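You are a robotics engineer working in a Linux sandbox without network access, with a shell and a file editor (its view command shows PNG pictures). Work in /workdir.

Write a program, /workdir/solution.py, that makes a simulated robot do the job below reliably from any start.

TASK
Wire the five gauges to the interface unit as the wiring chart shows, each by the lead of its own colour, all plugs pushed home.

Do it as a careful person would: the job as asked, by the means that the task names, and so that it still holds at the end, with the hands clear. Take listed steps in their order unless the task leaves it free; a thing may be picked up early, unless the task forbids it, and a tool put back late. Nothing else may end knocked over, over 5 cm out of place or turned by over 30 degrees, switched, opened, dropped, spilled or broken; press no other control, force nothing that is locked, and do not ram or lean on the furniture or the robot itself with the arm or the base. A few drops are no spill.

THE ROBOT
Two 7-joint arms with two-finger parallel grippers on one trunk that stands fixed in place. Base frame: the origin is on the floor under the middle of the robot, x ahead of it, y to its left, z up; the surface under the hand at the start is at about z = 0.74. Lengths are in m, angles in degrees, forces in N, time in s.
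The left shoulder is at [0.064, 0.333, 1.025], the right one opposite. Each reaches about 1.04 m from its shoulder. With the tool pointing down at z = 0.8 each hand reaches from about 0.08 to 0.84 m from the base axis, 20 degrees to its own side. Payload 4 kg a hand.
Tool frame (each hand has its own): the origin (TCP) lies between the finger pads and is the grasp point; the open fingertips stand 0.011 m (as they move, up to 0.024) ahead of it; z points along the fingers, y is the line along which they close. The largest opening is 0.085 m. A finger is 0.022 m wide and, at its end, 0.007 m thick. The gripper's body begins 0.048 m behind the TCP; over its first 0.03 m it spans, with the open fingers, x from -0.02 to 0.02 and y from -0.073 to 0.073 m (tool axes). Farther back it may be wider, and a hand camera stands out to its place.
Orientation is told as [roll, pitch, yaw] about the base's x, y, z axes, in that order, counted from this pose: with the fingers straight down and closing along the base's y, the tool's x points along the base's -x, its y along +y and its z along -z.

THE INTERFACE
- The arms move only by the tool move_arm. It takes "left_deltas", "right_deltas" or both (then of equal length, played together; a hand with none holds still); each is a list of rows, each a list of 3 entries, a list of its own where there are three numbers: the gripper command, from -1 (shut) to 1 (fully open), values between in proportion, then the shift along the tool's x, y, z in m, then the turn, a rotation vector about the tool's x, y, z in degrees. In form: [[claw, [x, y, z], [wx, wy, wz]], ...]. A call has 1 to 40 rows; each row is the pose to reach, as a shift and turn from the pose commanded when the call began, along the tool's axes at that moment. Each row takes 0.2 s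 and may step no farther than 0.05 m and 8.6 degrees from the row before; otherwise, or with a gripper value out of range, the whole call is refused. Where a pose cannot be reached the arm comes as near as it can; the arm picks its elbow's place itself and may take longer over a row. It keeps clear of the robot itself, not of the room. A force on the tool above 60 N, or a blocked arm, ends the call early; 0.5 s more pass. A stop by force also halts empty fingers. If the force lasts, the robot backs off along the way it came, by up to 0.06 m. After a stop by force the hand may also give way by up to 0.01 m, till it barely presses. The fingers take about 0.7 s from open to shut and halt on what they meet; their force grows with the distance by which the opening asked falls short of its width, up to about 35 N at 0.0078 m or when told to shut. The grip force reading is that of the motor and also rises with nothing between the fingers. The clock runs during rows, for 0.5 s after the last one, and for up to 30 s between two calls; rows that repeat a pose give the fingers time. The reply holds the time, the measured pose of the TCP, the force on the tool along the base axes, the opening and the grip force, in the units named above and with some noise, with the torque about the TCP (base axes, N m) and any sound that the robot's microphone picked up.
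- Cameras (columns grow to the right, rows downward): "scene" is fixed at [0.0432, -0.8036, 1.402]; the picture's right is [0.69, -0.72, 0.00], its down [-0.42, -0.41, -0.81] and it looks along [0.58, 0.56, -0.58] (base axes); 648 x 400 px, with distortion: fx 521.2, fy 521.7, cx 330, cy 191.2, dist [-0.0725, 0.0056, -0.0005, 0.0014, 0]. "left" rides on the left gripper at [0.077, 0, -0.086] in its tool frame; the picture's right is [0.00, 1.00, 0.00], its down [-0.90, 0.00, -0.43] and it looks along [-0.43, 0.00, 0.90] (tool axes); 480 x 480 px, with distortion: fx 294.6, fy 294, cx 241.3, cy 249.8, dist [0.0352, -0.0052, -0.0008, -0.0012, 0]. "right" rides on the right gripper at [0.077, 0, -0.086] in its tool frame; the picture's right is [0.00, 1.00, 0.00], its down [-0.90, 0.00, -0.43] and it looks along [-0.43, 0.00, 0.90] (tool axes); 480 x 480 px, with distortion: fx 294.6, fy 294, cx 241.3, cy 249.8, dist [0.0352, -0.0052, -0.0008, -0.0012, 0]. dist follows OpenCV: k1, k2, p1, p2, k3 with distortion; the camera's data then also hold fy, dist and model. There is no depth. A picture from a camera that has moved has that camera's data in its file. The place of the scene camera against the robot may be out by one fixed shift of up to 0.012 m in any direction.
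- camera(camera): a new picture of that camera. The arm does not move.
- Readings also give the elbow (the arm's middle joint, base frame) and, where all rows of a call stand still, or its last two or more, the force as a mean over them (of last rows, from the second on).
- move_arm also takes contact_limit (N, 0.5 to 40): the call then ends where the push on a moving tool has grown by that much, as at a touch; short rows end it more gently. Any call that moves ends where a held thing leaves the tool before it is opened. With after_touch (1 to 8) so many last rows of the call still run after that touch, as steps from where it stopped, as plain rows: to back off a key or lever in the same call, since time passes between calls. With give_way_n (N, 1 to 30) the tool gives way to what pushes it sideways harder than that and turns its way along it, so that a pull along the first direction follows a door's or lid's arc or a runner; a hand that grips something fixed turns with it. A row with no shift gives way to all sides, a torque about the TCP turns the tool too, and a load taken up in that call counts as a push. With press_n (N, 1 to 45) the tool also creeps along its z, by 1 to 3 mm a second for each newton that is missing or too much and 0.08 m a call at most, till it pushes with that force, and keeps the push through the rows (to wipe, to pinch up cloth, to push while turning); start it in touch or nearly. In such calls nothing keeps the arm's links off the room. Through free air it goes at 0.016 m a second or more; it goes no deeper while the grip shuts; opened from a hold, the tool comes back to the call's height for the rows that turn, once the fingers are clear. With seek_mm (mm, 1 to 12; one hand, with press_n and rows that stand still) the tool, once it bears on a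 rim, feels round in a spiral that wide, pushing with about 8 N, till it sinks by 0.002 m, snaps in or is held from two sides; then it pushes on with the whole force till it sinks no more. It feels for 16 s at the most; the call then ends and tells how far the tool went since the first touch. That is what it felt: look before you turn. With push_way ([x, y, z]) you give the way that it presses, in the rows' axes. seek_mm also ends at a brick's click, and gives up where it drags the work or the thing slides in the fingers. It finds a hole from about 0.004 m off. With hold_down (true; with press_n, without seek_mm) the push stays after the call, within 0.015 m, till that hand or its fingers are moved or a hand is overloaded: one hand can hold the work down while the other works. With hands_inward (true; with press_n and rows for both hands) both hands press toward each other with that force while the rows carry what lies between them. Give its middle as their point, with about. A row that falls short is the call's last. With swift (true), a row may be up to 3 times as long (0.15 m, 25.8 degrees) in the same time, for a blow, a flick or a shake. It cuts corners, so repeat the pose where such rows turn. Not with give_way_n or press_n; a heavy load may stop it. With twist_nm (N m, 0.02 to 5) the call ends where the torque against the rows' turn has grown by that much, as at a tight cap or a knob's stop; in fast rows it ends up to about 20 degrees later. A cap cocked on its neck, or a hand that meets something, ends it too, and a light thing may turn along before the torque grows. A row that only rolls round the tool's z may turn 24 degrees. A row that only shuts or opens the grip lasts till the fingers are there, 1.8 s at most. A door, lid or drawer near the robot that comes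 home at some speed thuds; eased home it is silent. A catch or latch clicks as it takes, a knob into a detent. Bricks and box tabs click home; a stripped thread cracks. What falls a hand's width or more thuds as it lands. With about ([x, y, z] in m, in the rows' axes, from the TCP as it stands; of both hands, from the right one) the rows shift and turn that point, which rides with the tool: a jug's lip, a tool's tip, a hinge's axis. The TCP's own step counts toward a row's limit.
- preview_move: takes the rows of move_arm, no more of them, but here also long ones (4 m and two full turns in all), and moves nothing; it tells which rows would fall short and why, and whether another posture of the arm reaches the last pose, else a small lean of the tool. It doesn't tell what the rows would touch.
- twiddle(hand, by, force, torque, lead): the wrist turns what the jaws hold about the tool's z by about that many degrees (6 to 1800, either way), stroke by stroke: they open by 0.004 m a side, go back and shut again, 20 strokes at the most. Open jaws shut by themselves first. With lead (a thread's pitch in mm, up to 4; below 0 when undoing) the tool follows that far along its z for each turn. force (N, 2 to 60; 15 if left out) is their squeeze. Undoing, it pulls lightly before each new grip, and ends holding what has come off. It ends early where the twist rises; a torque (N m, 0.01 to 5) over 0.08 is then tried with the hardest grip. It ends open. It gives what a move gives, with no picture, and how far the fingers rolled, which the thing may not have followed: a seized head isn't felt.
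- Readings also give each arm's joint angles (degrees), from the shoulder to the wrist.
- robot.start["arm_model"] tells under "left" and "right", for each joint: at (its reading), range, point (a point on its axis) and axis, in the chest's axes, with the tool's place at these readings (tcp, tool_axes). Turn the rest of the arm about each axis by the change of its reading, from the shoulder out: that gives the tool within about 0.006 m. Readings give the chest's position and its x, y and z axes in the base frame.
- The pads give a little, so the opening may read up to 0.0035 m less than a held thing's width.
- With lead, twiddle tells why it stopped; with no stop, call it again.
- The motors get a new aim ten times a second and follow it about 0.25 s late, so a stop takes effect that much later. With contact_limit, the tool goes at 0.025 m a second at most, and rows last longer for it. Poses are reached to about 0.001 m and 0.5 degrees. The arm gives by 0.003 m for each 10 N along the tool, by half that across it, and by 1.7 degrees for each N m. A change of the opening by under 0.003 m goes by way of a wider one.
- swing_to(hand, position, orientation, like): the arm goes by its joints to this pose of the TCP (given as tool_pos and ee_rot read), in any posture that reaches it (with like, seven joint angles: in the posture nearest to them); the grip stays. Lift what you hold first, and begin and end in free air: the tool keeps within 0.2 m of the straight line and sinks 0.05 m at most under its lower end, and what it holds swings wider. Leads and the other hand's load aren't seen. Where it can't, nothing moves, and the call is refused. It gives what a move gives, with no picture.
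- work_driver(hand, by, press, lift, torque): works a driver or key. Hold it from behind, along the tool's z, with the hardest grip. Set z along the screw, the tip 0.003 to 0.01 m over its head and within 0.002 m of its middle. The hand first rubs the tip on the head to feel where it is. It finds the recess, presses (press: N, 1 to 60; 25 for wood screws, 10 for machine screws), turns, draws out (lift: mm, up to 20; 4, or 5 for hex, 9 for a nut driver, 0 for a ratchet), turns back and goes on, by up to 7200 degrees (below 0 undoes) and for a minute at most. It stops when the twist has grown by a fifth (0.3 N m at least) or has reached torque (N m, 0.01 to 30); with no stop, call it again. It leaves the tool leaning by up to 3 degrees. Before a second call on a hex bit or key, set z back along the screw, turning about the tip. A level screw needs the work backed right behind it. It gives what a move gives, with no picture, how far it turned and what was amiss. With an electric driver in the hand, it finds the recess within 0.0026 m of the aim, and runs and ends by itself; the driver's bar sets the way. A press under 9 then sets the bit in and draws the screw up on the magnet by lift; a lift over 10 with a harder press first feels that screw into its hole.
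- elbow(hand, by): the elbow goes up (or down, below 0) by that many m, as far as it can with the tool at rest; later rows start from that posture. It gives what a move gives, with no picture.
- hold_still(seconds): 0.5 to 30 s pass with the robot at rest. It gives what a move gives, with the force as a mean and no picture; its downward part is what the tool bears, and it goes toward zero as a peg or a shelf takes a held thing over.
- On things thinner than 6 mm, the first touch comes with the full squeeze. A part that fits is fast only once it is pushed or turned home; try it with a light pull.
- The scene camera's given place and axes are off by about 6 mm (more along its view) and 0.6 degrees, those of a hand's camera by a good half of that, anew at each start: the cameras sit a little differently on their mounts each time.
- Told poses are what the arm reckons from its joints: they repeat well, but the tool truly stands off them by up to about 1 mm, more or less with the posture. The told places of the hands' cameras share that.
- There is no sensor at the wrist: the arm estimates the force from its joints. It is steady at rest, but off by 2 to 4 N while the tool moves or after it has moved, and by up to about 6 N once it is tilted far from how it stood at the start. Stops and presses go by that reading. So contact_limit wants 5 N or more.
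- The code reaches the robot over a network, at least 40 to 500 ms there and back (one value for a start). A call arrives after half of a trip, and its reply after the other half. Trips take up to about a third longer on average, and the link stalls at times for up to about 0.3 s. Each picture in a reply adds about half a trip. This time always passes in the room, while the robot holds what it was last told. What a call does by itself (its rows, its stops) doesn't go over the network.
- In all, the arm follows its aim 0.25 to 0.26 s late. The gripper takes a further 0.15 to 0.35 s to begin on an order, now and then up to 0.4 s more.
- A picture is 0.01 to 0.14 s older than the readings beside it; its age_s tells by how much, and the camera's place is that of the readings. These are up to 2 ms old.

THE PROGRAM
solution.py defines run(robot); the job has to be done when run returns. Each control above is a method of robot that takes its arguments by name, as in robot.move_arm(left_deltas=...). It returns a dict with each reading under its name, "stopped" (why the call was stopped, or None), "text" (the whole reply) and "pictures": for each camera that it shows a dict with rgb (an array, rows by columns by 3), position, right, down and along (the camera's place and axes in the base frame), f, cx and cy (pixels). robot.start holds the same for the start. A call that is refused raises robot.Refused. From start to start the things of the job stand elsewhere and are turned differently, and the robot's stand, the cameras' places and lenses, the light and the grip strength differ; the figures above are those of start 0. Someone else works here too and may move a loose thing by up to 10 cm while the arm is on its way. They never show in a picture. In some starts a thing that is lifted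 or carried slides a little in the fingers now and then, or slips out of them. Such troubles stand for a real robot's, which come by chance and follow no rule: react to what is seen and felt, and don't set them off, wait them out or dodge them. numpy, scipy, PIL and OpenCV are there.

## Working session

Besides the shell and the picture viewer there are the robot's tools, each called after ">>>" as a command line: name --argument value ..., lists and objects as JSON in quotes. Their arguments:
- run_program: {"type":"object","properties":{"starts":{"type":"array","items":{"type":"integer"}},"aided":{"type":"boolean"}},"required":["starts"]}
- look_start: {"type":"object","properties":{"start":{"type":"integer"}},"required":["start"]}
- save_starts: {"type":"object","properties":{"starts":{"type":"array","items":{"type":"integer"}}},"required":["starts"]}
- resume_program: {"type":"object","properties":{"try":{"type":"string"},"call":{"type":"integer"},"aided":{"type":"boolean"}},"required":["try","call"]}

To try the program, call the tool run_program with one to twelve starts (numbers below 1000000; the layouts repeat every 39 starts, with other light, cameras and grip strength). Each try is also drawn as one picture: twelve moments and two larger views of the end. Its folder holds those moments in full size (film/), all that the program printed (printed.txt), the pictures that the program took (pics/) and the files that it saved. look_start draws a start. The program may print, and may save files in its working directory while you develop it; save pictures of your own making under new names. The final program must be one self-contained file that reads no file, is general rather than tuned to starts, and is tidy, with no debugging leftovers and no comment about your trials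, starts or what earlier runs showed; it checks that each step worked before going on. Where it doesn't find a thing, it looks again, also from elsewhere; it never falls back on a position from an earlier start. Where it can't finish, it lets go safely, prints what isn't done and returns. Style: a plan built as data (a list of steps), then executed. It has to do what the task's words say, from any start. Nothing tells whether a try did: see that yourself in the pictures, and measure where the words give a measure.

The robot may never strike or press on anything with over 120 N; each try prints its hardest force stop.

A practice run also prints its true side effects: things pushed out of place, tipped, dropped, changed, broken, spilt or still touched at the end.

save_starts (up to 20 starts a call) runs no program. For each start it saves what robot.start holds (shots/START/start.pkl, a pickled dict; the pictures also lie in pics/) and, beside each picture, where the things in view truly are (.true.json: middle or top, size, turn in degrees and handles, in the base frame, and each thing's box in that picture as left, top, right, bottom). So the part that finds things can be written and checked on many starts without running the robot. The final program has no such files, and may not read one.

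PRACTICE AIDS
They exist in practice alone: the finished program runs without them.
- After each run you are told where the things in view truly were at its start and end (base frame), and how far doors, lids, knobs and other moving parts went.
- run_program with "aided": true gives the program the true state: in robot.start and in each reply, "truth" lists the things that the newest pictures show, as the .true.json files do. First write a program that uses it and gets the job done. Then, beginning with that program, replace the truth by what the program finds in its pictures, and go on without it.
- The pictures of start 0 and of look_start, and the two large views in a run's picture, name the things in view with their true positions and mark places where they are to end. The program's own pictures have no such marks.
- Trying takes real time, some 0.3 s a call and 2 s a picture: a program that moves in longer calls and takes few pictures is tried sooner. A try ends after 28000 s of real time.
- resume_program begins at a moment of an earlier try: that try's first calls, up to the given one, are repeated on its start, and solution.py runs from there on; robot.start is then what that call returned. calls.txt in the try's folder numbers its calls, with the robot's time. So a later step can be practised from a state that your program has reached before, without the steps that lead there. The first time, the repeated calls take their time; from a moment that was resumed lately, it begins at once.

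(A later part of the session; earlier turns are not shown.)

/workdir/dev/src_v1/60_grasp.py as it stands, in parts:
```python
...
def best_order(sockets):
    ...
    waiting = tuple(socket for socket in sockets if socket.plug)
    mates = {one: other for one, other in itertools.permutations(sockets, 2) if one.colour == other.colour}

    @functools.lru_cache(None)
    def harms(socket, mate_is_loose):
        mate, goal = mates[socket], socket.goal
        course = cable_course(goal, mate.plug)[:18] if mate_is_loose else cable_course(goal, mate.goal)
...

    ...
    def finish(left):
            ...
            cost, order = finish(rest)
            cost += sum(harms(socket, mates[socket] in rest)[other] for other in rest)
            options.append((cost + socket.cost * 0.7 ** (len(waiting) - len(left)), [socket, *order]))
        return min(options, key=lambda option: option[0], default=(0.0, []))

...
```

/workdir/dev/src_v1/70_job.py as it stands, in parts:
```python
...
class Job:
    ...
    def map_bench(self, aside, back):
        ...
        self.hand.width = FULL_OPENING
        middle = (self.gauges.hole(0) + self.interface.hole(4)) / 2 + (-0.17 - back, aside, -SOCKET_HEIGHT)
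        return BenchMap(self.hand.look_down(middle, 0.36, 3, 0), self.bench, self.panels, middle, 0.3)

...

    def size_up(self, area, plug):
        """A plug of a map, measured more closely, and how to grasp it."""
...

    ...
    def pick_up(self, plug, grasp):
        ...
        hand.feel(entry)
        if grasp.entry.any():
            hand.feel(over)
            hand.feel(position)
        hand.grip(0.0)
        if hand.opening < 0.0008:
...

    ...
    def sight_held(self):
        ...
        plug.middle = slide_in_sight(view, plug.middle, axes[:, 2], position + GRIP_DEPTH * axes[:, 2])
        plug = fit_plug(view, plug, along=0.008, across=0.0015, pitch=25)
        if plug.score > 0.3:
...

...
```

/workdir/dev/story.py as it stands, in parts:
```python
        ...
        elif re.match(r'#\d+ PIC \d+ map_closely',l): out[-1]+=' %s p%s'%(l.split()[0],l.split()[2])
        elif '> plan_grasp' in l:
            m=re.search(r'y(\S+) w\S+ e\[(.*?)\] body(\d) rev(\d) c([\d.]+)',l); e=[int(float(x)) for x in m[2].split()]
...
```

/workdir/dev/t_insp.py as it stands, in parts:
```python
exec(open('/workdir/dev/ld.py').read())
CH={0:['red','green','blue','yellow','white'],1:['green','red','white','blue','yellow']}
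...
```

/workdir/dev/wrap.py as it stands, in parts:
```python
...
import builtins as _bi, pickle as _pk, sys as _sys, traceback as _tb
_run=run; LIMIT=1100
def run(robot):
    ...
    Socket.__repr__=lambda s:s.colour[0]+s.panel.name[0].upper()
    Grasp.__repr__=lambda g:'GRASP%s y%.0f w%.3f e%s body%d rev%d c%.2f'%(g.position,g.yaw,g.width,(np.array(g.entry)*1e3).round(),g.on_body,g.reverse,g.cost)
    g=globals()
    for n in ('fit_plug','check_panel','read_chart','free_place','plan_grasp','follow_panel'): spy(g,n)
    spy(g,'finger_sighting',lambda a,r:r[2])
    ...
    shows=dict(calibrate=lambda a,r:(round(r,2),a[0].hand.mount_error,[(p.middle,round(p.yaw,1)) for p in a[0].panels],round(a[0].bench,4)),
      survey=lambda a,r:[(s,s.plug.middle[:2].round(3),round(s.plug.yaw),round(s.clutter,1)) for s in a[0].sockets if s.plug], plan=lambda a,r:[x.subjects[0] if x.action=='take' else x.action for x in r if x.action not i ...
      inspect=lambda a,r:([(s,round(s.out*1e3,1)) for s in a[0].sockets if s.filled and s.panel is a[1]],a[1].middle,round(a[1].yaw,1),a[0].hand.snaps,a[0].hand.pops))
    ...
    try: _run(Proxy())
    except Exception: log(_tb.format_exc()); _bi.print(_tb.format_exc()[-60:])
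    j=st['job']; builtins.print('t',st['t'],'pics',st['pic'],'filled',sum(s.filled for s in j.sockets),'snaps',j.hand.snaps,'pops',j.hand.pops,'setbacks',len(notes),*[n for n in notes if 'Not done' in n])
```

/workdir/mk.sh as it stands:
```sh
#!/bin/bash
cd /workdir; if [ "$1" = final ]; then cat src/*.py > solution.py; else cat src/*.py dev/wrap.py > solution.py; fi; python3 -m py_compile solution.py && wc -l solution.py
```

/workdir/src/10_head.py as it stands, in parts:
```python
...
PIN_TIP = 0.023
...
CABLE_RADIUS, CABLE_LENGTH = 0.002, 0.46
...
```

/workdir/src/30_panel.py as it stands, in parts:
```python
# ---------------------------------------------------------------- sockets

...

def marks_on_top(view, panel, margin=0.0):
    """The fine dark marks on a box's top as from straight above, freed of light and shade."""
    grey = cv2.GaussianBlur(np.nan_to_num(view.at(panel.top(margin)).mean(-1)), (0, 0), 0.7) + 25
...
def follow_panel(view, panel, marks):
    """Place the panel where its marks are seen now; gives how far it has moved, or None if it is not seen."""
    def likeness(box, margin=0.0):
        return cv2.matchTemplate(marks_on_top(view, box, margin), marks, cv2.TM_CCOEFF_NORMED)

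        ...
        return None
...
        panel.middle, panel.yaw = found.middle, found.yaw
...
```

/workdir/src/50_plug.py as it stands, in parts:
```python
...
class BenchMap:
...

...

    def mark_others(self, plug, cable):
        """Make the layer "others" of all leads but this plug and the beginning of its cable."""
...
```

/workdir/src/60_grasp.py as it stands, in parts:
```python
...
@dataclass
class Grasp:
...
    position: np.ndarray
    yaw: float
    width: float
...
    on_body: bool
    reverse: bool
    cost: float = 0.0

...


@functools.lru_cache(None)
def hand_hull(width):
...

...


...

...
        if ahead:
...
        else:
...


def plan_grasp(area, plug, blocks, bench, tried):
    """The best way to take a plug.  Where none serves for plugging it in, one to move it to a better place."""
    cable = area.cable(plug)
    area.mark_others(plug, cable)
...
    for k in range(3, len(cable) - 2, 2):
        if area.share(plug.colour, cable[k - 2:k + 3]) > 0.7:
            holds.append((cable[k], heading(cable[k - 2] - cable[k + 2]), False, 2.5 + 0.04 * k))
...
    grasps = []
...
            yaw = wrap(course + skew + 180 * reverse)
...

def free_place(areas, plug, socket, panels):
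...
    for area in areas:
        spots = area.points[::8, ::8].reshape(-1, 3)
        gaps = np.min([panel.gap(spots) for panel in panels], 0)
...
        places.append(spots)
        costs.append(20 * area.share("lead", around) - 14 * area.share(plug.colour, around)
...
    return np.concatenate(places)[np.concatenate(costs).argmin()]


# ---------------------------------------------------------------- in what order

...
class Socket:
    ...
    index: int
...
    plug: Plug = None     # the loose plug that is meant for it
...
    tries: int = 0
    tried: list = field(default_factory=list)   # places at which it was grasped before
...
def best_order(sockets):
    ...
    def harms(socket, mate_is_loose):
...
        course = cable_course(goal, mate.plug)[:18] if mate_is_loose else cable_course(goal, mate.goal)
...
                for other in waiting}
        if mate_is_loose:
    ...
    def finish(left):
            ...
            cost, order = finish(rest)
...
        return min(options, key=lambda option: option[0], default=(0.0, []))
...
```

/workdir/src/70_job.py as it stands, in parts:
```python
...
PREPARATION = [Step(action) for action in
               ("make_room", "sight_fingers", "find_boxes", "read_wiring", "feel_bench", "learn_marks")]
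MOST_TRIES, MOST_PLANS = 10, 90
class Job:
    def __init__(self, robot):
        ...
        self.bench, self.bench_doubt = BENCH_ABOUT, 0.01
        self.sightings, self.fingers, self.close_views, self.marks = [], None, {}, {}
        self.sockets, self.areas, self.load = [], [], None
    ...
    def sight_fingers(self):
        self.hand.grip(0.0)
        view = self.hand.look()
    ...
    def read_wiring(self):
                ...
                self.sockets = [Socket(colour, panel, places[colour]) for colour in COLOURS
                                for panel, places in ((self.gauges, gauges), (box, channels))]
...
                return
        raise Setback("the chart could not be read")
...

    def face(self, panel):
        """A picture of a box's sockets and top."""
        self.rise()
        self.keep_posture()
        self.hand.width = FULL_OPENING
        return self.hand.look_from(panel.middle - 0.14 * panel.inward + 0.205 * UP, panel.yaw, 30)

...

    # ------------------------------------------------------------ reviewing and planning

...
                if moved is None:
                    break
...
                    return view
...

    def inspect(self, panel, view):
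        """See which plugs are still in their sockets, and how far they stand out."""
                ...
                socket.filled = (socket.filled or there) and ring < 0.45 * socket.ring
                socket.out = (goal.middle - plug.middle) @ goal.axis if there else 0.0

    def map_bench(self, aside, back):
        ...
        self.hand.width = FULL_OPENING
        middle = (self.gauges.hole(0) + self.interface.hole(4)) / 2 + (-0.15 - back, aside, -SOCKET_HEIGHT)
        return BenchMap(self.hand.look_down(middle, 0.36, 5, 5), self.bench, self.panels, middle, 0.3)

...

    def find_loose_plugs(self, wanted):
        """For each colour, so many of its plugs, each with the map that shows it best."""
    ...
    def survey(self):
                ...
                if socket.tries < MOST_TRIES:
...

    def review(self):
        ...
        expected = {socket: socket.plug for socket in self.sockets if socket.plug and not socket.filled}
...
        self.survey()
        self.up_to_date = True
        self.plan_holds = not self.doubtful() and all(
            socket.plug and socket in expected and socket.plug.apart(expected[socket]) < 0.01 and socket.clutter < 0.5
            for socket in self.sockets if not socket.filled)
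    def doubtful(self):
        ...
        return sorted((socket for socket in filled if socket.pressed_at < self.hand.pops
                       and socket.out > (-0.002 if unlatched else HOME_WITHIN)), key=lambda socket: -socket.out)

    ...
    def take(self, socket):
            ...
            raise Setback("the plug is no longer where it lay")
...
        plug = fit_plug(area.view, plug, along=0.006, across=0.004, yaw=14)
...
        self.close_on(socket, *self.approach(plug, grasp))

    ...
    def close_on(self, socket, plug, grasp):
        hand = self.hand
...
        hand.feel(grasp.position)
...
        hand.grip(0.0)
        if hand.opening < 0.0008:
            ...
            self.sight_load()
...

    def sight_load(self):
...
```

View /workdir/v/m.png

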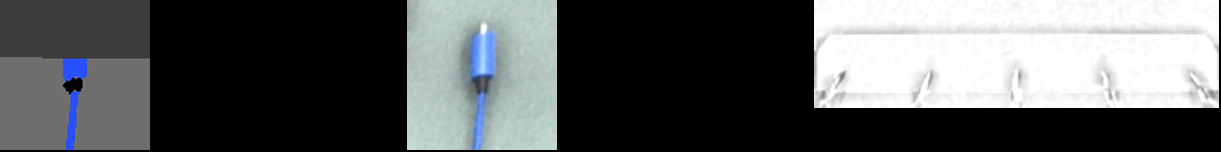

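```bash
cd /workdir && python3 - <<'E'
exec(open('/workdir/dev/ed.py').read())
f='src/60_grasp.py'
cut(f,'class Grasp:','@functools','''class Grasp:
    """Among other cables the fingers come down shut at `entry` from the grasp, and push them aside on their way."""
    position: np.ndarray
    yaw: float
    width: float
    entry: tuple   # ahead, to the left and up
    on_body: bool
    reverse: bool
    cost: float = 0.0

    def on_the_way(self, ahead=1, aside=1, up=1):
        """The position with these parts of the entry still to go."""
        return self.position + np.multiply(self.entry, (ahead, aside, up)) @ [bearing(self.yaw), bearing(self.yaw + 90), UP]


''')
cut(f,'def crowding','def free_place','''def crowding(blocks, position, axes, width):
    """The cost of having the hand at this pose."""
    points = position + hand_hull(width) @ axes.T
    return sum(block.cost * np.clip(block.depth(points).max() / 0.002 + 1, 0, 3)
               for block in blocks if block.depth(position) > -0.08)


def grasp_cost(area, grasp, blocks):
    """How likely the fingers meet something, or tread on another cable, or catch one between them."""
    def cables(position, along, reach):
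        return 30 * area.share("others", position + patch(np.arange(*along, 0.002), np.linspace(-reach, reach, 21), grasp.yaw))

    axes, (ahead, aside, _) = tool_axes(grasp.yaw, WORK_LEAN), grasp.entry
    in_the_way = cables(grasp.position, (-0.016, 0.021), grasp.width / 2 + 0.01)
    poses = [(grasp.position, grasp.width)]
    cost = in_the_way
    if any(grasp.entry):
        poses += [(grasp.on_the_way(), 0.0), (grasp.on_the_way(aside=0), grasp.width)]
        cost = 0.2 + 25 * abs(aside) + cables(grasp.on_the_way(), (-0.012, 0.02), 0.009)
        if ahead:
            cost += 0.3 + 0.15 * in_the_way + 0.08 * cables(grasp.position, (0.023, 0.034), BODY_RADIUS)
        else:
            cost += 0.4 * in_the_way
    return cost + max(crowding(blocks, position, axes, width) + 9 * (not in_reach(position, axes)) for position, width in poses)


def plan_grasp(area, plug, blocks, bench, tried):
    """The best way to take a plug.  Where none serves for plugging it in, one to move it to a better place."""
    cable = area.cable(plug)
    area.mark_others(plug, cable)
    holds = [(plug.middle, plug.yaw, True, 0.0)]
    for k in range(3, len(cable) - 2, 2):
        if area.share(plug.colour, cable[k - 2:k + 3]) > 0.7:
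            holds.append((cable[k], heading(cable[k - 2] - cable[k + 2]), False, 2.5 + 0.04 * k))
    straight = [(skew, (0, 0, 0)) for skew in (0, -15, 15, -30, 30)]
    over_the_body = [(0, (0, aside, 0.015)) for aside in np.arange(-0.012, 0.013, 0.003)]
    before_the_pin = [(0, (0.04, aside, 0.0008)) for aside in np.arange(-0.024, 0.025, 0.003)]
    grasps = []
    for (point, course, on_body, cost), reverse in itertools.product(holds, (False, True)):
        for skew, entry in straight + (over_the_body + before_the_pin) * (on_body and not reverse):
            yaw = wrap(course + skew + 180 * reverse)
            if abs(yaw) <= MOST_YAW:
                position = np.r_[point[:2], bench + TIP_DROP + 0.0003] - GRIP_BEHIND * on_body * bearing(yaw)
                grasp = Grasp(position, yaw, PICK_OPENING + 0.0004 * abs(skew) - 0.008 * (not on_body), entry, on_body, reverse)
                repeats = sum(np.linalg.norm(grasp.on_the_way(aside=0) - other) < 0.012 for other in tried)
                grasp.cost = cost + grasp_cost(area, grasp, blocks) + 0.05 * abs(skew) + 2.0 * reverse * on_body + 1.5 * repeats
                grasps.append(grasp)
    return min(grasps, key=lambda grasp: grasp.cost)


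''')
cut(f,'def free_place','# -------','''def free_place(areas, plug, socket, panels):
    """A bare place to lay a plug down, within its cable's reach and near the lane before its socket."""
    lane, other_end = socket.goal.middle - 0.07 * socket.goal.axis, (socket.mate.plug or socket.mate.goal).middle
    places, costs = [], []
    for area in areas:
        spots = area.points[::8, ::8].reshape(-1, 3)
        gaps = np.min([panel.gap(spots) for panel in panels], 0)
        around = spots[:, None] + np.r_[patch(np.arange(-0.03, 0.026, 0.003), np.arange(-0.026, 0.027, 0.002), 0),
                                        patch(np.arange(-0.06, -0.03, 0.002), np.arange(-0.006, 0.007, 0.002), 0)]
        to_plug, to_lane, to_other_end = (np.linalg.norm((spots - point)[:, :2], axis=1)
                                          for point in (plug.middle, lane, other_end))
        places.append(spots)
        costs.append(20 * area.share("lead", around) - 14 * area.share(plug.colour, around)
                     + 5 * (1 - area.share("seen", around)) + 5 * to_lane + 3 * to_plug
                     + 60 * np.clip([0.08 - gaps, 0.025 - to_plug, to_other_end - 0.34], 0, None).sum(0))
    return np.concatenate(places)[np.concatenate(costs).argmin()]


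''')
sub(f,'''    plug: Plug = None     # the loose plug that is meant for it
    cost: float = 0.0     # of grasping that plug
''','''    mate: "Socket" = None   # where the lead's other end belongs
    plug: Plug = None     # the loose plug that is meant for it
    clutter: float = 0.0  # about how many other cables pass near that plug
''')
sub(f,'''    mates = {one: other for one, other in itertools.permutations(sockets, 2) if one.colour == other.colour}
''','')
sub(f,'mate, goal = mates[socket], socket.goal','mate, goal = socket.mate, socket.goal')
sub(f,'''        harm = {other: covering(course, other.plug) + 4 * shutting_in(socket, other.plug) for other in waiting}''',
'''        harm = {other: (1 + other.clutter) * covering(course, other.plug) + 5 * shutting_in(socket, other.plug)
                for other in waiting}''')
sub(f,'mates[socket] in rest','socket.mate in rest')
sub(f,'cost + socket.cost * 0.7 ** (len(waiting) - len(left))','cost + 0.1 * sum(other.clutter for other in rest)')
sub('src/50_plug.py','''    def mark_others''','''    def clutter(self, plug):
        """About how many cables of other leads pass near a plug."""
        near = plug.middle + patch(np.arange(-0.03, 0.04, 0.002), np.arange(-0.03, 0.031, 0.002), plug.yaw)
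        return 14 * (self.share("lead", near) - self.share(plug.colour, near))

    def mark_others''')

f='src/70_job.py'
sub(f,'''                                for panel, places in ((self.gauges, gauges), (box, channels))]
''','''                                for panel, places in ((self.gauges, gauges), (box, channels))]
                for first, second in zip(self.sockets[::2], self.sockets[1::2]):
                    first.mate, second.mate = second, first
''')
cut(f,'    def face(self','    def inspect','''    def face(self, panel):
        """A picture of a box's sockets and top."""
        self.rise()
        self.keep_posture()
        self.hand.width = FULL_OPENING
        return self.hand.look_from(panel.middle - 0.14 * panel.inward + 0.205 * UP, panel.yaw, 30)

    def learn_marks(self):
        self.marks = {panel: marks_on_top(self.face(panel), panel) for panel in self.panels}

    # ------------------------------------------------------------ reviewing and planning

    def follow(self, panel):
        """Find a box anew, for it stands loose on the bench; gives a picture of it."""
        for right, inward in ((0, 0), (0.06, 0), (-0.06, 0), (0, -0.06), (0, 0.06)):
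            view = self.face(panel.moved(right, inward, 0))
            for again in range(4):
                moved = follow_panel(view, panel, self.marks[panel])
                if moved is None:
                    break
                if moved < 0.004 and (again or right == inward == 0):
                    return view
                view = self.face(panel)
        raise Setback(f"the {panel.name} was not found")

''')
sub(f,'"learn_lettering"','"learn_marks"')
sub(f,'self.close_views, self.lettering = [], None, {}, None','self.close_views, self.marks = [], None, {}, {}')
sub(f,'''        self.inspect(self.interface, self.follow_interface())
        self.inspect(self.gauges, self.face(self.gauges))
''','''        for panel in reversed(self.panels):
            self.inspect(panel, self.follow(panel))
''')
sub(f,'if there else 2 * HOME_WITHIN','if there else 0.0')
sub('src/10_head.py','HOME_WITHIN = 0.002','HOME_WITHIN = 0.003')
sub(f,'(-HOME_WITHIN if unlatched else HOME_WITHIN)','(-0.002 if unlatched else HOME_WITHIN)')
sub(f,'(-0.17 - back, aside','(-0.15 - back, aside')
sub(f,'look_down(middle, 0.36, 3, 0)','look_down(middle, 0.36, 5, 5)')
cut(f,'    def size_up','    def find_loose','')
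sub(f,'''                    socket.plug, grasp = self.size_up(area, plug, socket)
                    socket.cost = grasp.cost
''','''                    socket.plug, socket.clutter = plug, area.clutter(plug)
''')
sub(f,'socket.cost < 1','socket.clutter < 0.5')
sub(f,'''        plug, grasp = self.size_up(area, plug, socket)
        socket.tried.append(grasp.position)
''','''        others = [other for other in self.loose_plugs(area, COLOURS) if other.apart(plug) > 0.01 and other.score > SURE]
        plug = fit_plug(area.view, plug, along=0.006, across=0.004, yaw=14)
        grasp = plan_grasp(area, plug, self.blocks(others), self.bench, socket.tried)
        socket.tried.append(grasp.on_the_way(aside=0))
''')
cut(f,'''        entry, over = grasp.position + grasp.entry''','''        hand.grip(0.0)''','''        hand.width = 0.0 if any(grasp.entry) else grasp.width
        hand.move(grasp.on_the_way(up=0) + 0.05 * UP, tool_axes(grasp.yaw, WORK_LEAN), rest=2)
        if any(grasp.entry):
            hand.feel(grasp.on_the_way())
            hand.feel(grasp.on_the_way(aside=0))
            hand.grip(grasp.width)
        hand.feel(grasp.position)
        if hand.position[2] > grasp.position[2] + 0.0015:
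            hand.move(hand.position + 0.0015 * UP)
''')
sub(f,'''        if grasp.entry.any():
            hand.move(hand.aim + 0.004 * UP, touching=True)
            hand.move(hand.aim + entry - over, step=0.01, touching=True)
''','''        if grasp.entry[0]:
            hand.move(grasp.on_the_way(0.5, 0.5) + 0.006 * UP, step=0.01, touching=True)
''')
sub(f,'along=0.008, across=0.0015, pitch=25','along=0.011, across=0.0015, pitch=28')
f='src/30_panel.py'
s=open(f).read().replace('def lettering(','def marks_on_top(').replace('lettering(view, box','marks_on_top(view, box').replace('known_lettering','marks').replace("The lettering on a box's top","The fine dark marks on a box's top").replace('where its lettering is seen now','where its marks are seen now'); open(f,'w').write(s)
sub(f,'''    before, found = panel.top(), rough.moved(*fit.x)
    panel.middle, panel.yaw = found.middle, found.yaw
    return np.abs(panel.top() - before).max()
''','''    found = rough.moved(*fit.x)
    moved = np.abs(found.top() - panel.top()).max()
    if moved > 0.0012:
        panel.middle, panel.yaw = found.middle, found.yaw
    return moved
''')
f='dev/wrap.py'
sub(f,"(np.array([bearing(g.yaw),bearing(g.yaw+90)])@g.entry*1e3).round()","(np.array(g.entry)*1e3).round()")
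sub(f,"'free_place',","'free_place','plan_grasp',")
sub(f,"round(s.cost,1)","round(s.clutter,1)")
sub(f,"LIMIT=950","LIMIT=1100")
sub(f,"_tb.format_exc()[-200:]","_tb.format_exc()[-60:]")
sub('dev/story.py',"'> size_up'","'> plan_grasp'")
E
./mk.sh; python3 -m pyflakes solution.py 2>&1 | head -5; cat > dev/v_grasp.py <<'E'
exec(open('/workdir/dev/ld.py').read())
# v_grasp.py run pic:colour ...
ims=[];lab=[]
for a in sys.argv[1:]:
    if 'start' in a: d=a; continue
    n,c=a.split(':'); c=[x for x in COLOURS if x[0]==c][0]; s=pic(d,int(n)); v=s['v']; mid=np.r_[v.position[:2]+(0.034,0),0.746]
    m=BenchMap(v,s['bench'],(s['G'],s['I']),mid,0.15); p=min(m.plugs[c],key=lambda p:np.linalg.norm(p.middle-mid)); p=fit_plug(v,p,0.006,0.004,14)
    j=Job.__new__(Job); j.panels=(s['G'],s['I']); j.bench=s['bench']; j.sockets=[Socket(x[0],j.panels[x[1]],x[2],filled=x[3]) for x in s['done']]
    t0=time.time(); g=plan_grasp(m,p,j.blocks(),j.bench,[]); dt=time.time()-t0
    st=np.arange(0.075,-0.075,-0.0005); X,Y=np.meshgrid(p.middle[0]+st,p.middle[1]+st,indexing='ij'); im=np.ascontiguousarray(np.nan_to_num(v.at(np.dstack([X,Y,0*X+p.middle[2]]))).astype(np.uint8))
    def box(pos,a0,a1,col):
        q=pos+patch((-0.004,0.017),(a0,a1),g.yaw)[[0,1,3,2]]; cv2.polylines(im,[np.rint((0.075-(q-p.middle)[:,1::-1])/0.0005).astype(np.int32)],True,col,1)
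    for sg in (1,-1): box(g.position,sg*g.width/2,sg*(g.width/2+0.007),(255,0,255))
    if any(g.entry): box(g.on_the_way(),-0.007,0.007,(0,255,255))
    ims.append(im); lab.append('%s %s c%.1f'%(a,(np.array(g.entry)*1e3).round(),g.cost))
print(dt); mont(ims,4,labels=lab)
E
grep -h -A1 "^== take" runs/015_start9/log.txt | tail -1 | cut -c1-30; grep "PIC.*map_closely" runs/015_start9/log.txt | tail -1;  python3 dev/v_grasp.py 015_start32 108:g 69:b 96:y 133:g 015_start25 93:r 015_start3 106:r 012_start25 63:g 012_start0 69:g
```

```text
1423 solution.py
python3.13: No module named pyflakes
#346 map_closely t=607.8 [0.62
#347 PIC 117 map_closely Traceback (most recent call last):
  File "/workdir/dev/v_grasp.py", line 7, in <module>
    m=BenchMap(v,s['bench'],(s['G'],s['I']),mid,0.15); p=min(m.plugs[c],key=lambda p:np.linalg.norm(p.middle-mid)); p=fit_plug(v,p,0.006,0.004,14)
                                                         ~~~^^^^^^^^^^^^^^^^^^^^^^^^^^^^^^^^^^^^^^^^^^^^^^^^^^^^^^
ValueError: min() iterable argument is empty
```

View /workdir/v/m.png

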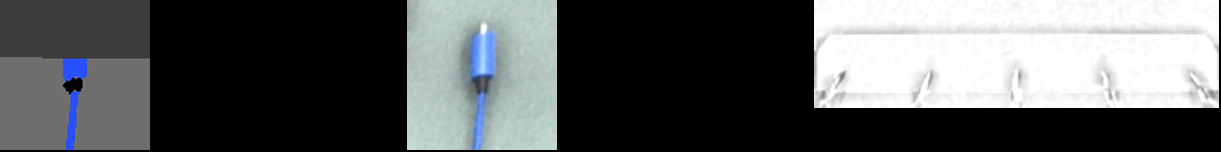

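```bash
cd /workdir && wc -l src/*.py && cat dev/v_grasp.py
```

```text
  103 src/10_head.py
  160 src/20_view.py
  200 src/30_panel.py
   73 src/40_chart.py
  169 src/50_plug.py
  190 src/60_grasp.py
  462 src/70_job.py
 1357 total
exec(open('/workdir/dev/ld.py').read())
# v_grasp.py run pic:colour ...
ims=[];lab=[]
for a in sys.argv[1:]:
    if 'start' in a: d=a; continue
    n,c=a.split(':'); c=[x for x in COLOURS if x[0]==c][0]; s=pic(d,int(n)); v=s['v']; mid=np.r_[v.position[:2]+(0.034,0),0.746]
    m=BenchMap(v,s['bench'],(s['G'],s['I']),mid,0.15); p=min(m.plugs[c],key=lambda p:np.linalg.norm(p.middle-mid)); p=fit_plug(v,p,0.006,0.004,14)
    j=Job.__new__(Job); j.panels=(s['G'],s['I']); j.bench=s['bench']; j.sockets=[Socket(x[0],j.panels[x[1]],x[2],filled=x[3]) for x in s['done']]
    t0=time.time(); g=plan_grasp(m,p,j.blocks(),j.bench,[]); dt=time.time()-t0
    st=np.arange(0.075,-0.075,-0.0005); X,Y=np.meshgrid(p.middle[0]+st,p.middle[1]+st,indexing='ij'); im=np.ascontiguousarray(np.nan_to_num(v.at(np.dstack([X,Y,0*X+p.middle[2]]))).astype(np.uint8))
    def box(pos,a0,a1,col):
        q=pos+patch((-0.004,0.017),(a0,a1),g.yaw)[[0,1,3,2]]; cv2.polylines(im,[np.rint((0.075-(q-p.middle)[:,1::-1])/0.0005).astype(np.int32)],True,col,1)
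    for sg in (1,-1): box(g.position,sg*g.width/2,sg*(g.width/2+0.007),(255,0,255))
    if any(g.entry): box(g.on_the_way(),-0.007,0.007,(0,255,255))
    ims.append(im); lab.append('%s %s c%.1f'%(a,(np.array(g.entry)*1e3).round(),g.cost))
print(dt); mont(ims,4,labels=lab)
```

```bash
cd /workdir && cat src/10_head.py src/20_view.py src/60_grasp.py
```

```text
"""Wire five gauges to the interface unit as the wiring chart shows.

The right hand does the work, guided by its own camera.  It finds the sockets,
calibrates the camera on them, reads the chart and builds a list of steps, one
for each plug, which it then works off and finally inspects.
"""
import functools
import itertools
from dataclasses import dataclass, field, replace

import cv2
import numpy as np
from scipy import ndimage, optimize
from scipy.spatial.transform import Rotation

# Sizes of the things (m).  Lengths along a plug count from the middle of its body.
BENCH_ABOUT = 0.74
SOCKET_HEIGHT = 0.034
RING_INNER = 0.0074
BODY_RADIUS, BODY_HALF = 0.007, 0.014
BOOT_RADIUS, BOOT_END_RADIUS, BOOT_END = 0.0045, 0.003, -0.0235
PIN_TIP = 0.023
HOME_WITHIN = 0.003
CABLE_RADIUS, CABLE_LENGTH = 0.002, 0.46

# The hand.
FULL_OPENING, PICK_OPENING = 0.085, 0.024
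FINGER_HALF_WIDTH = 0.011
WORK_LEAN, LEAST_LEAN, MOST_LEAN = 15.0, 7.0, 32.0
MOST_YAW = 100.0
TIP_DROP = 0.0274      # of the fingertips under the TCP, at the working lean
GRIP_BEHIND = 0.008    # of the TCP behind the middle of a plug
GRIP_DEPTH = 0.0225    # of a held plug's middle ahead of the TCP, at most
CLEAR_ROWS = 262       # of the hand's pictures, in which no finger shows
CARRY_HEIGHT = 0.096   # of the TCP over the bench, with a plug clear of the others
SAFE_HEIGHT = 0.2      # of the TCP over the bench, clear of all things
SHOULDER, ARM_LENGTH, HAND_LENGTH = np.array([0.064, -0.333, 1.025]), 0.72, 0.305

# Share of red, green and blue in each lead's colour, after balancing on the bench.
HUES = {
    "red": (0.57, 0.22, 0.21),
    "green": (0.23, 0.47, 0.30),
    "blue": (0.20, 0.28, 0.52),
    "yellow": (0.48, 0.37, 0.15),
}
COLOURS = (*HUES, "white")
SURE = 0.68   # the score above which a find on the bench is surely a plug

UP = np.array([0.0, 0.0, 1.0])
TOOL_DOWN = np.diag([-1.0, 1.0, -1.0])


class Setback(Exception):
    """A step did not work out."""


def unit(vector):
    return vector / (np.linalg.norm(vector, axis=-1, keepdims=True) + 1e-12)


def wrap(degrees):
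    return (degrees + 180.0) % 360.0 - 180.0


def bearing(yaw, pitch=0.0):
    """Unit vectors with this heading and rise, in degrees."""
    yaw, pitch = np.broadcast_arrays(np.radians(yaw), np.radians(pitch))
    return np.stack([np.cos(yaw) * np.cos(pitch), np.sin(yaw) * np.cos(pitch), np.sin(pitch)], -1)


def tool_axes(yaw, lean, roll=0.0):
    """Tool axes with the fingers leaning forward by `lean` along the heading `yaw`."""
    return Rotation.from_euler("xyz", [roll, -lean, yaw], degrees=True).as_matrix() @ TOOL_DOWN


def heading(vector):
    return float(np.degrees(np.arctan2(vector[1], vector[0])))


def in_reach(position, axes):
    return np.linalg.norm(position - HAND_LENGTH * axes[:, 2] - SHOULDER) < ARM_LENGTH


def peaks(score, least, spacing, most):
    """Indices of the highest local maxima of a score map, best first."""
    found = np.argwhere((score >= least) & (score == ndimage.maximum_filter(score, spacing)))
    return found[np.argsort(-score[tuple(found.T)])][:most]


def best_fit(rate, begin, freedoms, first_count=15):
    """Coarse-to-fine search for the best rated pose; each freedom is the farthest change to try.

    `rate` takes poses and the half-width in pixels across which to feel for edges.
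    """
    pose = np.asarray(begin, float)
    for count, span, blur in ((first_count, 1.0, 2.0), (9, 0.25, 1.2), (9, 0.08, 0.8)):
        trials = np.array(list(itertools.product(np.linspace(-span, span, count), repeat=len(freedoms))))
        poses = pose + trials @ np.array(freedoms)
        scores = rate(poses, blur)
        pose = poses[scores.argmax()]
    return pose, float(scores.max())


# ---------------------------------------------------------------- camera and hand

class View:
    """One picture of the hand camera, placed with the calibrated mount error."""

    def __init__(self, picture, mount_error):
        self.rgb = np.asarray(picture["rgb"], np.float32)
        self.told_position = np.array(picture["position"], float)
        self.told_axes = np.array([picture[k] for k in ("right", "down", "along")], float).T
        self.focal = np.array([picture["f"], picture.get("fy", picture["f"])])
        self.middle = np.array([picture["cx"], picture["cy"]])
        self.distortion = np.array(picture.get("dist", np.zeros(5)), float)
        self.place(mount_error)

    def place(self, mount_error):
        self.position = self.told_position + self.told_axes @ mount_error[:3]
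        self.axes = self.told_axes @ Rotation.from_rotvec(mount_error[3:]).as_matrix()

    def project(self, points):
        local = (points - self.position) @ self.axes
        depth = np.maximum(local[..., 2], 1e-3)
        x, y = np.clip(local[..., 0] / depth, -1.5, 1.5), np.clip(local[..., 1] / depth, -1.5, 1.5)
        k1, k2, p1, p2, k3 = self.distortion
        r2 = x * x + y * y
        gain = 1 + r2 * (k1 + r2 * (k2 + r2 * k3))
        bent = [x * gain + 2 * p1 * x * y + p2 * (r2 + 2 * x * x),
                y * gain + 2 * p2 * x * y + p1 * (r2 + 2 * y * y)]
        return np.stack(bent, -1) * self.focal + self.middle

    def at_pixels(self, pixels, image=None):
        """Colours at these pixels; nan outside the picture."""
        flat = pixels.reshape(-1, 2).astype(np.float32)
        grid = np.pad(flat, ((0, -len(flat) % 1024), (0, 0))).reshape(-1, 1024, 2)
        colours = cv2.remap(self.rgb if image is None else image, grid, None, cv2.INTER_LINEAR,
                            borderValue=(np.nan,) * 3)
        return colours.reshape(-1, 3)[:len(flat)].reshape(*pixels.shape[:-1], 3)

    def at(self, points):
        return self.at_pixels(self.project(points))

    def clear_at(self, points):
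        """Colours of these points; nan also in the rows where the fingers show."""
        return self.at_pixels(self.project(points), self.rgb[:CLEAR_ROWS])

    def edge(self, pixels, across):
        """By what ratio each colour brightens across these pixels, as a logarithm."""
        return np.nan_to_num(np.log((self.at_pixels(pixels + across) + 25) / (self.at_pixels(pixels - across) + 25)))


class Hand:
    """One arm, moved through poses in the base frame."""

    def __init__(self, robot, side):
        self.robot, self.side = robot, side
        self.snaps = self.pops = 0   # plugs heard to go home, and to come out
        self.read(robot.start)
        self.aim, self.aim_axes, self.aim_weight = self.position, self.axes, 100
        self.width = min(self.opening, FULL_OPENING)
        self.mount_error = np.zeros(6)
        view = View(robot.start["pictures"][side], self.mount_error)
        self.camera_offset = self.axes.T @ (view.position - self.position)
        self.camera_axes = self.axes.T @ view.axes

    def read(self, reply):
        self.position = np.array(reply[self.side + "_tool_pos"])
        turn = Rotation.from_euler("xyz", reply[self.side + "_ee_rot"], degrees=True)
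        self.axes = turn.as_matrix() @ TOOL_DOWN
        self.force = np.array(reply[self.side + "_wrist_force"])
        self.opening = reply[self.side + "_opening"]
        self.joints = reply[self.side + "_joint angles"]
        self.stopped = reply["stopped"]
        self.listen(reply)

    def listen(self, reply):
        heard = str(reply.get("heard"))
        self.snaps += heard.count("snap")
        self.pops += heard.count("pop")

    def follow_reading(self):
        """Draw the reckoned commanded pose toward the measured one, as a running mean."""
        self.aim_weight += 1
        turn = Rotation.from_matrix(self.aim_axes.T @ self.axes).as_rotvec()
        self.aim = self.aim + (self.position - self.aim) / self.aim_weight
        self.aim_axes = self.aim_axes @ Rotation.from_rotvec(turn / self.aim_weight).as_matrix()

    def play(self, poses, touching=False, **options):
        """One call through these poses; true if the hand got there.  When touching it may lag behind."""
        claw = 2 * self.width / FULL_OPENING - 1
        rows = [[claw, (self.aim_axes.T @ (position - self.aim)).tolist(),
                 Rotation.from_matrix(self.aim_axes.T @ axes).as_rotvec(degrees=True).tolist()]
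                for position, axes in poses]
        self.read(self.robot.move_arm(**{self.side + "_deltas": rows}, **options))
        self.aim, self.aim_axes = poses[-1]
        near = np.linalg.norm(self.position - self.aim) < 0.006 and np.abs(self.axes - self.aim_axes).max() < 0.06
        arrived = not self.stopped and (near or touching)
        if not arrived:
            self.aim_weight = 0
        if not (arrived and touching):
            self.follow_reading()
        return arrived

    def travel(self, waypoints, step=0.04, rest=0, **options):
        """Straight lines through (position, axes) waypoints; true if the hand got there."""
        poses = [(self.aim, self.aim_axes)]
        for position, axes in waypoints:
            begin, begin_axes = poses[-1]
            shift = np.asarray(position, float) - begin
            turn = Rotation.from_matrix(begin_axes.T @ axes).as_rotvec()
            count = int(max(np.linalg.norm(shift) / step, np.linalg.norm(turn) / np.radians(8))) + 1
            poses += [(begin + shift * part, begin_axes @ Rotation.from_rotvec(turn * part).as_matrix())
                      for part in np.arange(1, count + 1) / count]
        poses = poses[1:] + poses[-1:] * rest
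        return all(self.play(poses[k:k + 40], **options) for k in range(0, len(poses), 40))

    def move(self, position, axes=None, **options):
        if not self.travel([(position, self.aim_axes if axes is None else axes)], **options):
            raise Setback(self.stopped or "the arm fell short")

    def feel(self, position):
        """Go slowly toward a position, as far as nothing resists; true if the hand got there."""
        return self.travel([(position, self.aim_axes)], step=0.003, rest=1, touching=True, contact_limit=7)

    def grip(self, width):
        self.width = width
        self.play([(self.aim, self.aim_axes)], touching=True)

    def swing(self, position, lean, like):
        self.read(self.robot.swing_to(hand=self.side, position=list(position),
                                      orientation=[0, -lean, 0], like=list(like)))
        self.aim, self.aim_axes, self.aim_weight = np.array(position), tool_axes(0, lean), 20
        if self.stopped:
            self.aim_weight = 0
            self.follow_reading()

    def look(self):
        reply = self.robot.camera(camera=self.side)
        self.listen(reply)
        return View(reply["pictures"][self.side], self.mount_error)

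    def look_from(self, eye, yaw=0.0, lean=0.0):
        """Bring the camera to `eye` and take a picture."""
        axes = tool_axes(yaw, lean)
        self.move(np.asarray(eye) - axes @ self.camera_offset, axes, rest=1)
        return self.look()

    def look_down(self, target, height, tilt, lean):
        """Look at a point from `tilt` degrees before its plumb line, or more slantwise if that is out of reach."""
        for more in range(0, 31, 3):
            eye = target + height * np.array([-np.tan(np.radians(tilt + more)), 0, 1])
            axes = tool_axes(0, lean + more)
            if in_reach(eye - axes @ self.camera_offset, axes):
                break
        return self.look_from(eye, 0, lean + more)

    def pose_in(self, view):
        """The tool's pose at the moment of a picture."""
        axes = view.told_axes @ self.camera_axes.T
        return view.told_position - axes @ self.camera_offset, axes


# ---------------------------------------------------------------- where to grasp

@dataclass
class Block:
    """Something in the hand's way, as an upright box, and what it costs to touch it."""
    middle: np.ndarray
    yaw: float
    half_length: float
    half_width: float
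    top: float
    cost: float

    def depth(self, points):
        offset = points - self.middle
        return np.min([self.half_length - np.abs(offset @ bearing(self.yaw)),
                       self.half_width - np.abs(offset @ bearing(self.yaw + 90)), self.top - points[..., 2]], 0)


@dataclass
class Grasp:
    """Among other cables the fingers come down shut at `entry` from the grasp, and push them aside on their way."""
    position: np.ndarray
    yaw: float
    width: float
    entry: tuple   # ahead, to the left and up
    on_body: bool
    reverse: bool
    cost: float = 0.0

    def on_the_way(self, ahead=1, aside=1, up=1):
        """The position with these parts of the entry still to go."""
        return self.position + np.multiply(self.entry, (ahead, aside, up)) @ [bearing(self.yaw), bearing(self.yaw + 90), UP]


@functools.lru_cache(None)
def hand_hull(width):
    """Points on the outside of the gripper at this opening, in the tool's axes."""
    half = width / 2
    corners = [(0.011, half + 0.007, 0.025), (0.011, half + 0.014, 0.0), (0.014, half + 0.031, -0.027),
               (0.014, 0.067, -0.07), (0.03, 0.03, -0.09), (0.04, 0.0, -0.09), (0.02, 0.0, -0.048),
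               (0.02, half + 0.01, -0.018), (0.011, half, -0.012), (0.011, half, 0.025)]
    edge = np.concatenate([np.linspace(*pair, 3, endpoint=False) for pair in zip(corners, np.roll(corners, -1, 0))])
    return np.concatenate([edge * (x, y, 1) for x in (-1, 0, 1) for y in (-1, 1)])


def crowding(blocks, position, axes, width):
    """The cost of having the hand at this pose."""
    points = position + hand_hull(width) @ axes.T
    return sum(block.cost * np.clip(block.depth(points).max() / 0.002 + 1, 0, 3)
               for block in blocks if block.depth(position) > -0.08)


def grasp_cost(area, grasp, blocks):
    """How likely the fingers meet something, or tread on another cable, or catch one between them."""
    def cables(position, along, reach):
        return 30 * area.share("others", position + patch(np.arange(*along, 0.002), np.linspace(-reach, reach, 21), grasp.yaw))

    axes, (ahead, aside, _) = tool_axes(grasp.yaw, WORK_LEAN), grasp.entry
    in_the_way = cables(grasp.position, (-0.016, 0.021), grasp.width / 2 + 0.01)
    poses = [(grasp.position, grasp.width)]
    cost = in_the_way
    if any(grasp.entry):
        poses += [(grasp.on_the_way(), 0.0), (grasp.on_the_way(aside=0), grasp.width)]
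        cost = 0.2 + 25 * abs(aside) + cables(grasp.on_the_way(), (-0.012, 0.02), 0.009)
        if ahead:
            cost += 0.3 + 0.15 * in_the_way + 0.08 * cables(grasp.position, (0.023, 0.034), BODY_RADIUS)
        else:
            cost += 0.4 * in_the_way
    return cost + max(crowding(blocks, position, axes, width) + 9 * (not in_reach(position, axes)) for position, width in poses)


def plan_grasp(area, plug, blocks, bench, tried):
    """The best way to take a plug.  Where none serves for plugging it in, one to move it to a better place."""
    cable = area.cable(plug)
    area.mark_others(plug, cable)
    holds = [(plug.middle, plug.yaw, True, 0.0)]
    for k in range(3, len(cable) - 2, 2):
        if area.share(plug.colour, cable[k - 2:k + 3]) > 0.7:
            holds.append((cable[k], heading(cable[k - 2] - cable[k + 2]), False, 2.5 + 0.04 * k))
    straight = [(skew, (0, 0, 0)) for skew in (0, -15, 15, -30, 30)]
    over_the_body = [(0, (0, aside, 0.015)) for aside in np.arange(-0.012, 0.013, 0.003)]
    before_the_pin = [(0, (0.04, aside, 0.0008)) for aside in np.arange(-0.024, 0.025, 0.003)]
    grasps = []
    for (point, course, on_body, cost), reverse in itertools.product(holds, (False, True)):
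        for skew, entry in straight + (over_the_body + before_the_pin) * (on_body and not reverse):
            yaw = wrap(course + skew + 180 * reverse)
            if abs(yaw) <= MOST_YAW:
                position = np.r_[point[:2], bench + TIP_DROP + 0.0003] - GRIP_BEHIND * on_body * bearing(yaw)
                grasp = Grasp(position, yaw, PICK_OPENING + 0.0004 * abs(skew) - 0.008 * (not on_body), entry, on_body, reverse)
                repeats = sum(np.linalg.norm(grasp.on_the_way(aside=0) - other) < 0.012 for other in tried)
                grasp.cost = cost + grasp_cost(area, grasp, blocks) + 0.05 * abs(skew) + 2.0 * reverse * on_body + 1.5 * repeats
                grasps.append(grasp)
    return min(grasps, key=lambda grasp: grasp.cost)


def free_place(areas, plug, socket, panels):
    """A bare place to lay a plug down, within its cable's reach and near the lane before its socket."""
    lane, other_end = socket.goal.middle - 0.07 * socket.goal.axis, (socket.mate.plug or socket.mate.goal).middle
    places, costs = [], []
    for area in areas:
        spots = area.points[::8, ::8].reshape(-1, 3)
        gaps = np.min([panel.gap(spots) for panel in panels], 0)
        around = spots[:, None] + np.r_[patch(np.arange(-0.03, 0.026, 0.003), np.arange(-0.026, 0.027, 0.002), 0),
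                                        patch(np.arange(-0.06, -0.03, 0.002), np.arange(-0.006, 0.007, 0.002), 0)]
        to_plug, to_lane, to_other_end = (np.linalg.norm((spots - point)[:, :2], axis=1)
                                          for point in (plug.middle, lane, other_end))
        places.append(spots)
        costs.append(20 * area.share("lead", around) - 14 * area.share(plug.colour, around)
                     + 5 * (1 - area.share("seen", around)) + 5 * to_lane + 3 * to_plug
                     + 60 * np.clip([0.08 - gaps, 0.025 - to_plug, to_other_end - 0.34], 0, None).sum(0))
    return np.concatenate(places)[np.concatenate(costs).argmin()]


# ---------------------------------------------------------------- in what order

@dataclass(eq=False)
class Socket:
    """A socket, the colour of the lead that belongs in it, and how far the work on it has come."""
    colour: str
    panel: Panel
    index: int
    mate: "Socket" = None   # where the lead's other end belongs
    plug: Plug = None     # the loose plug that is meant for it
    clutter: float = 0.0  # about how many other cables pass near that plug
    tries: int = 0
    tried: list = field(default_factory=list)   # places at which it was grasped before
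    ring: float = 0.0     # how clearly its ring shows when bare
    filled: bool = False
    out: float = 0.0      # how far its plug is seen to stand out from home
    pressed_at: int = -1  # how many plugs had been heard to come out when it was last pressed in

    @property
    def goal(self):
        return Plug(self.colour, self.panel.hole(self.index) - BODY_HALF * self.panel.inward, self.panel.yaw)

    def __str__(self):
        return f"{self.colour} plug in socket {self.index + 1} of the {self.panel.name}"


def cable_course(first, second):
    """About where a lead comes to lie between its two plugs."""
    part = np.linspace(0, 1, 40)[:, None]
    begin, end = (plug.middle + BOOT_END * plug.axis for plug in (first, second))
    bulge = np.arange(0.02, 0.4, 0.01)[:, None, None]
    courses = (begin + (end - begin) * part ** 2 * (3 - 2 * part)
               - 3 * bulge * part * (1 - part) * (first.axis * (1 - part) + second.axis * part))
    return courses[np.abs(np.linalg.norm(np.diff(courses, axis=1), axis=-1).sum(1) - CABLE_LENGTH).argmin()]


def covering(course, plug):
    """How likely a cable on this course gets in the way of grasping a plug."""
    return float(np.exp(-(np.linalg.norm((course - plug.middle)[:, :2], axis=1).min() / 0.035) ** 2))


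def shutting_in(socket, plug):
    """How likely a loose plug is out of the fingers' reach once this socket is filled."""
    offset = socket.panel.hole(socket.index) - plug.middle
    return float(np.exp(-(offset @ socket.panel.right / 0.036) ** 2)
                 * np.clip((0.09 - abs(offset @ socket.panel.inward)) / 0.035, 0, 1))


def best_order(sockets):
    """The sockets that have a loose plug, in the order in which the fewest plugs get buried or dragged about."""
    waiting = tuple(socket for socket in sockets if socket.plug)

    @functools.lru_cache(None)
    def harms(socket, mate_is_loose):
        mate, goal = socket.mate, socket.goal
        course = cable_course(goal, mate.plug)[:18] if mate_is_loose else cable_course(goal, mate.goal)
        harm = {other: (1 + other.clutter) * covering(course, other.plug) + 5 * shutting_in(socket, other.plug)
                for other in waiting}
        if mate_is_loose:
            span = mate.plug.middle - goal.middle
            crossed = span @ (mate.goal.middle - goal.middle) < 0
            harm[mate] += 0.4 * crossed + np.clip(np.linalg.norm(span) / 0.1 - 3, 0, 1.5)
        return harm

    @functools.lru_cache(None)
    def finish(left):
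        options = []
        for socket in left:
            rest = tuple(other for other in left if other is not socket)
            cost, order = finish(rest)
            cost += sum(harms(socket, socket.mate in rest)[other] for other in rest)
            options.append((cost + 0.1 * sum(other.clutter for other in rest), [socket, *order]))
        return min(options, key=lambda option: option[0], default=(0.0, []))

    return finish(waiting)[1]
```

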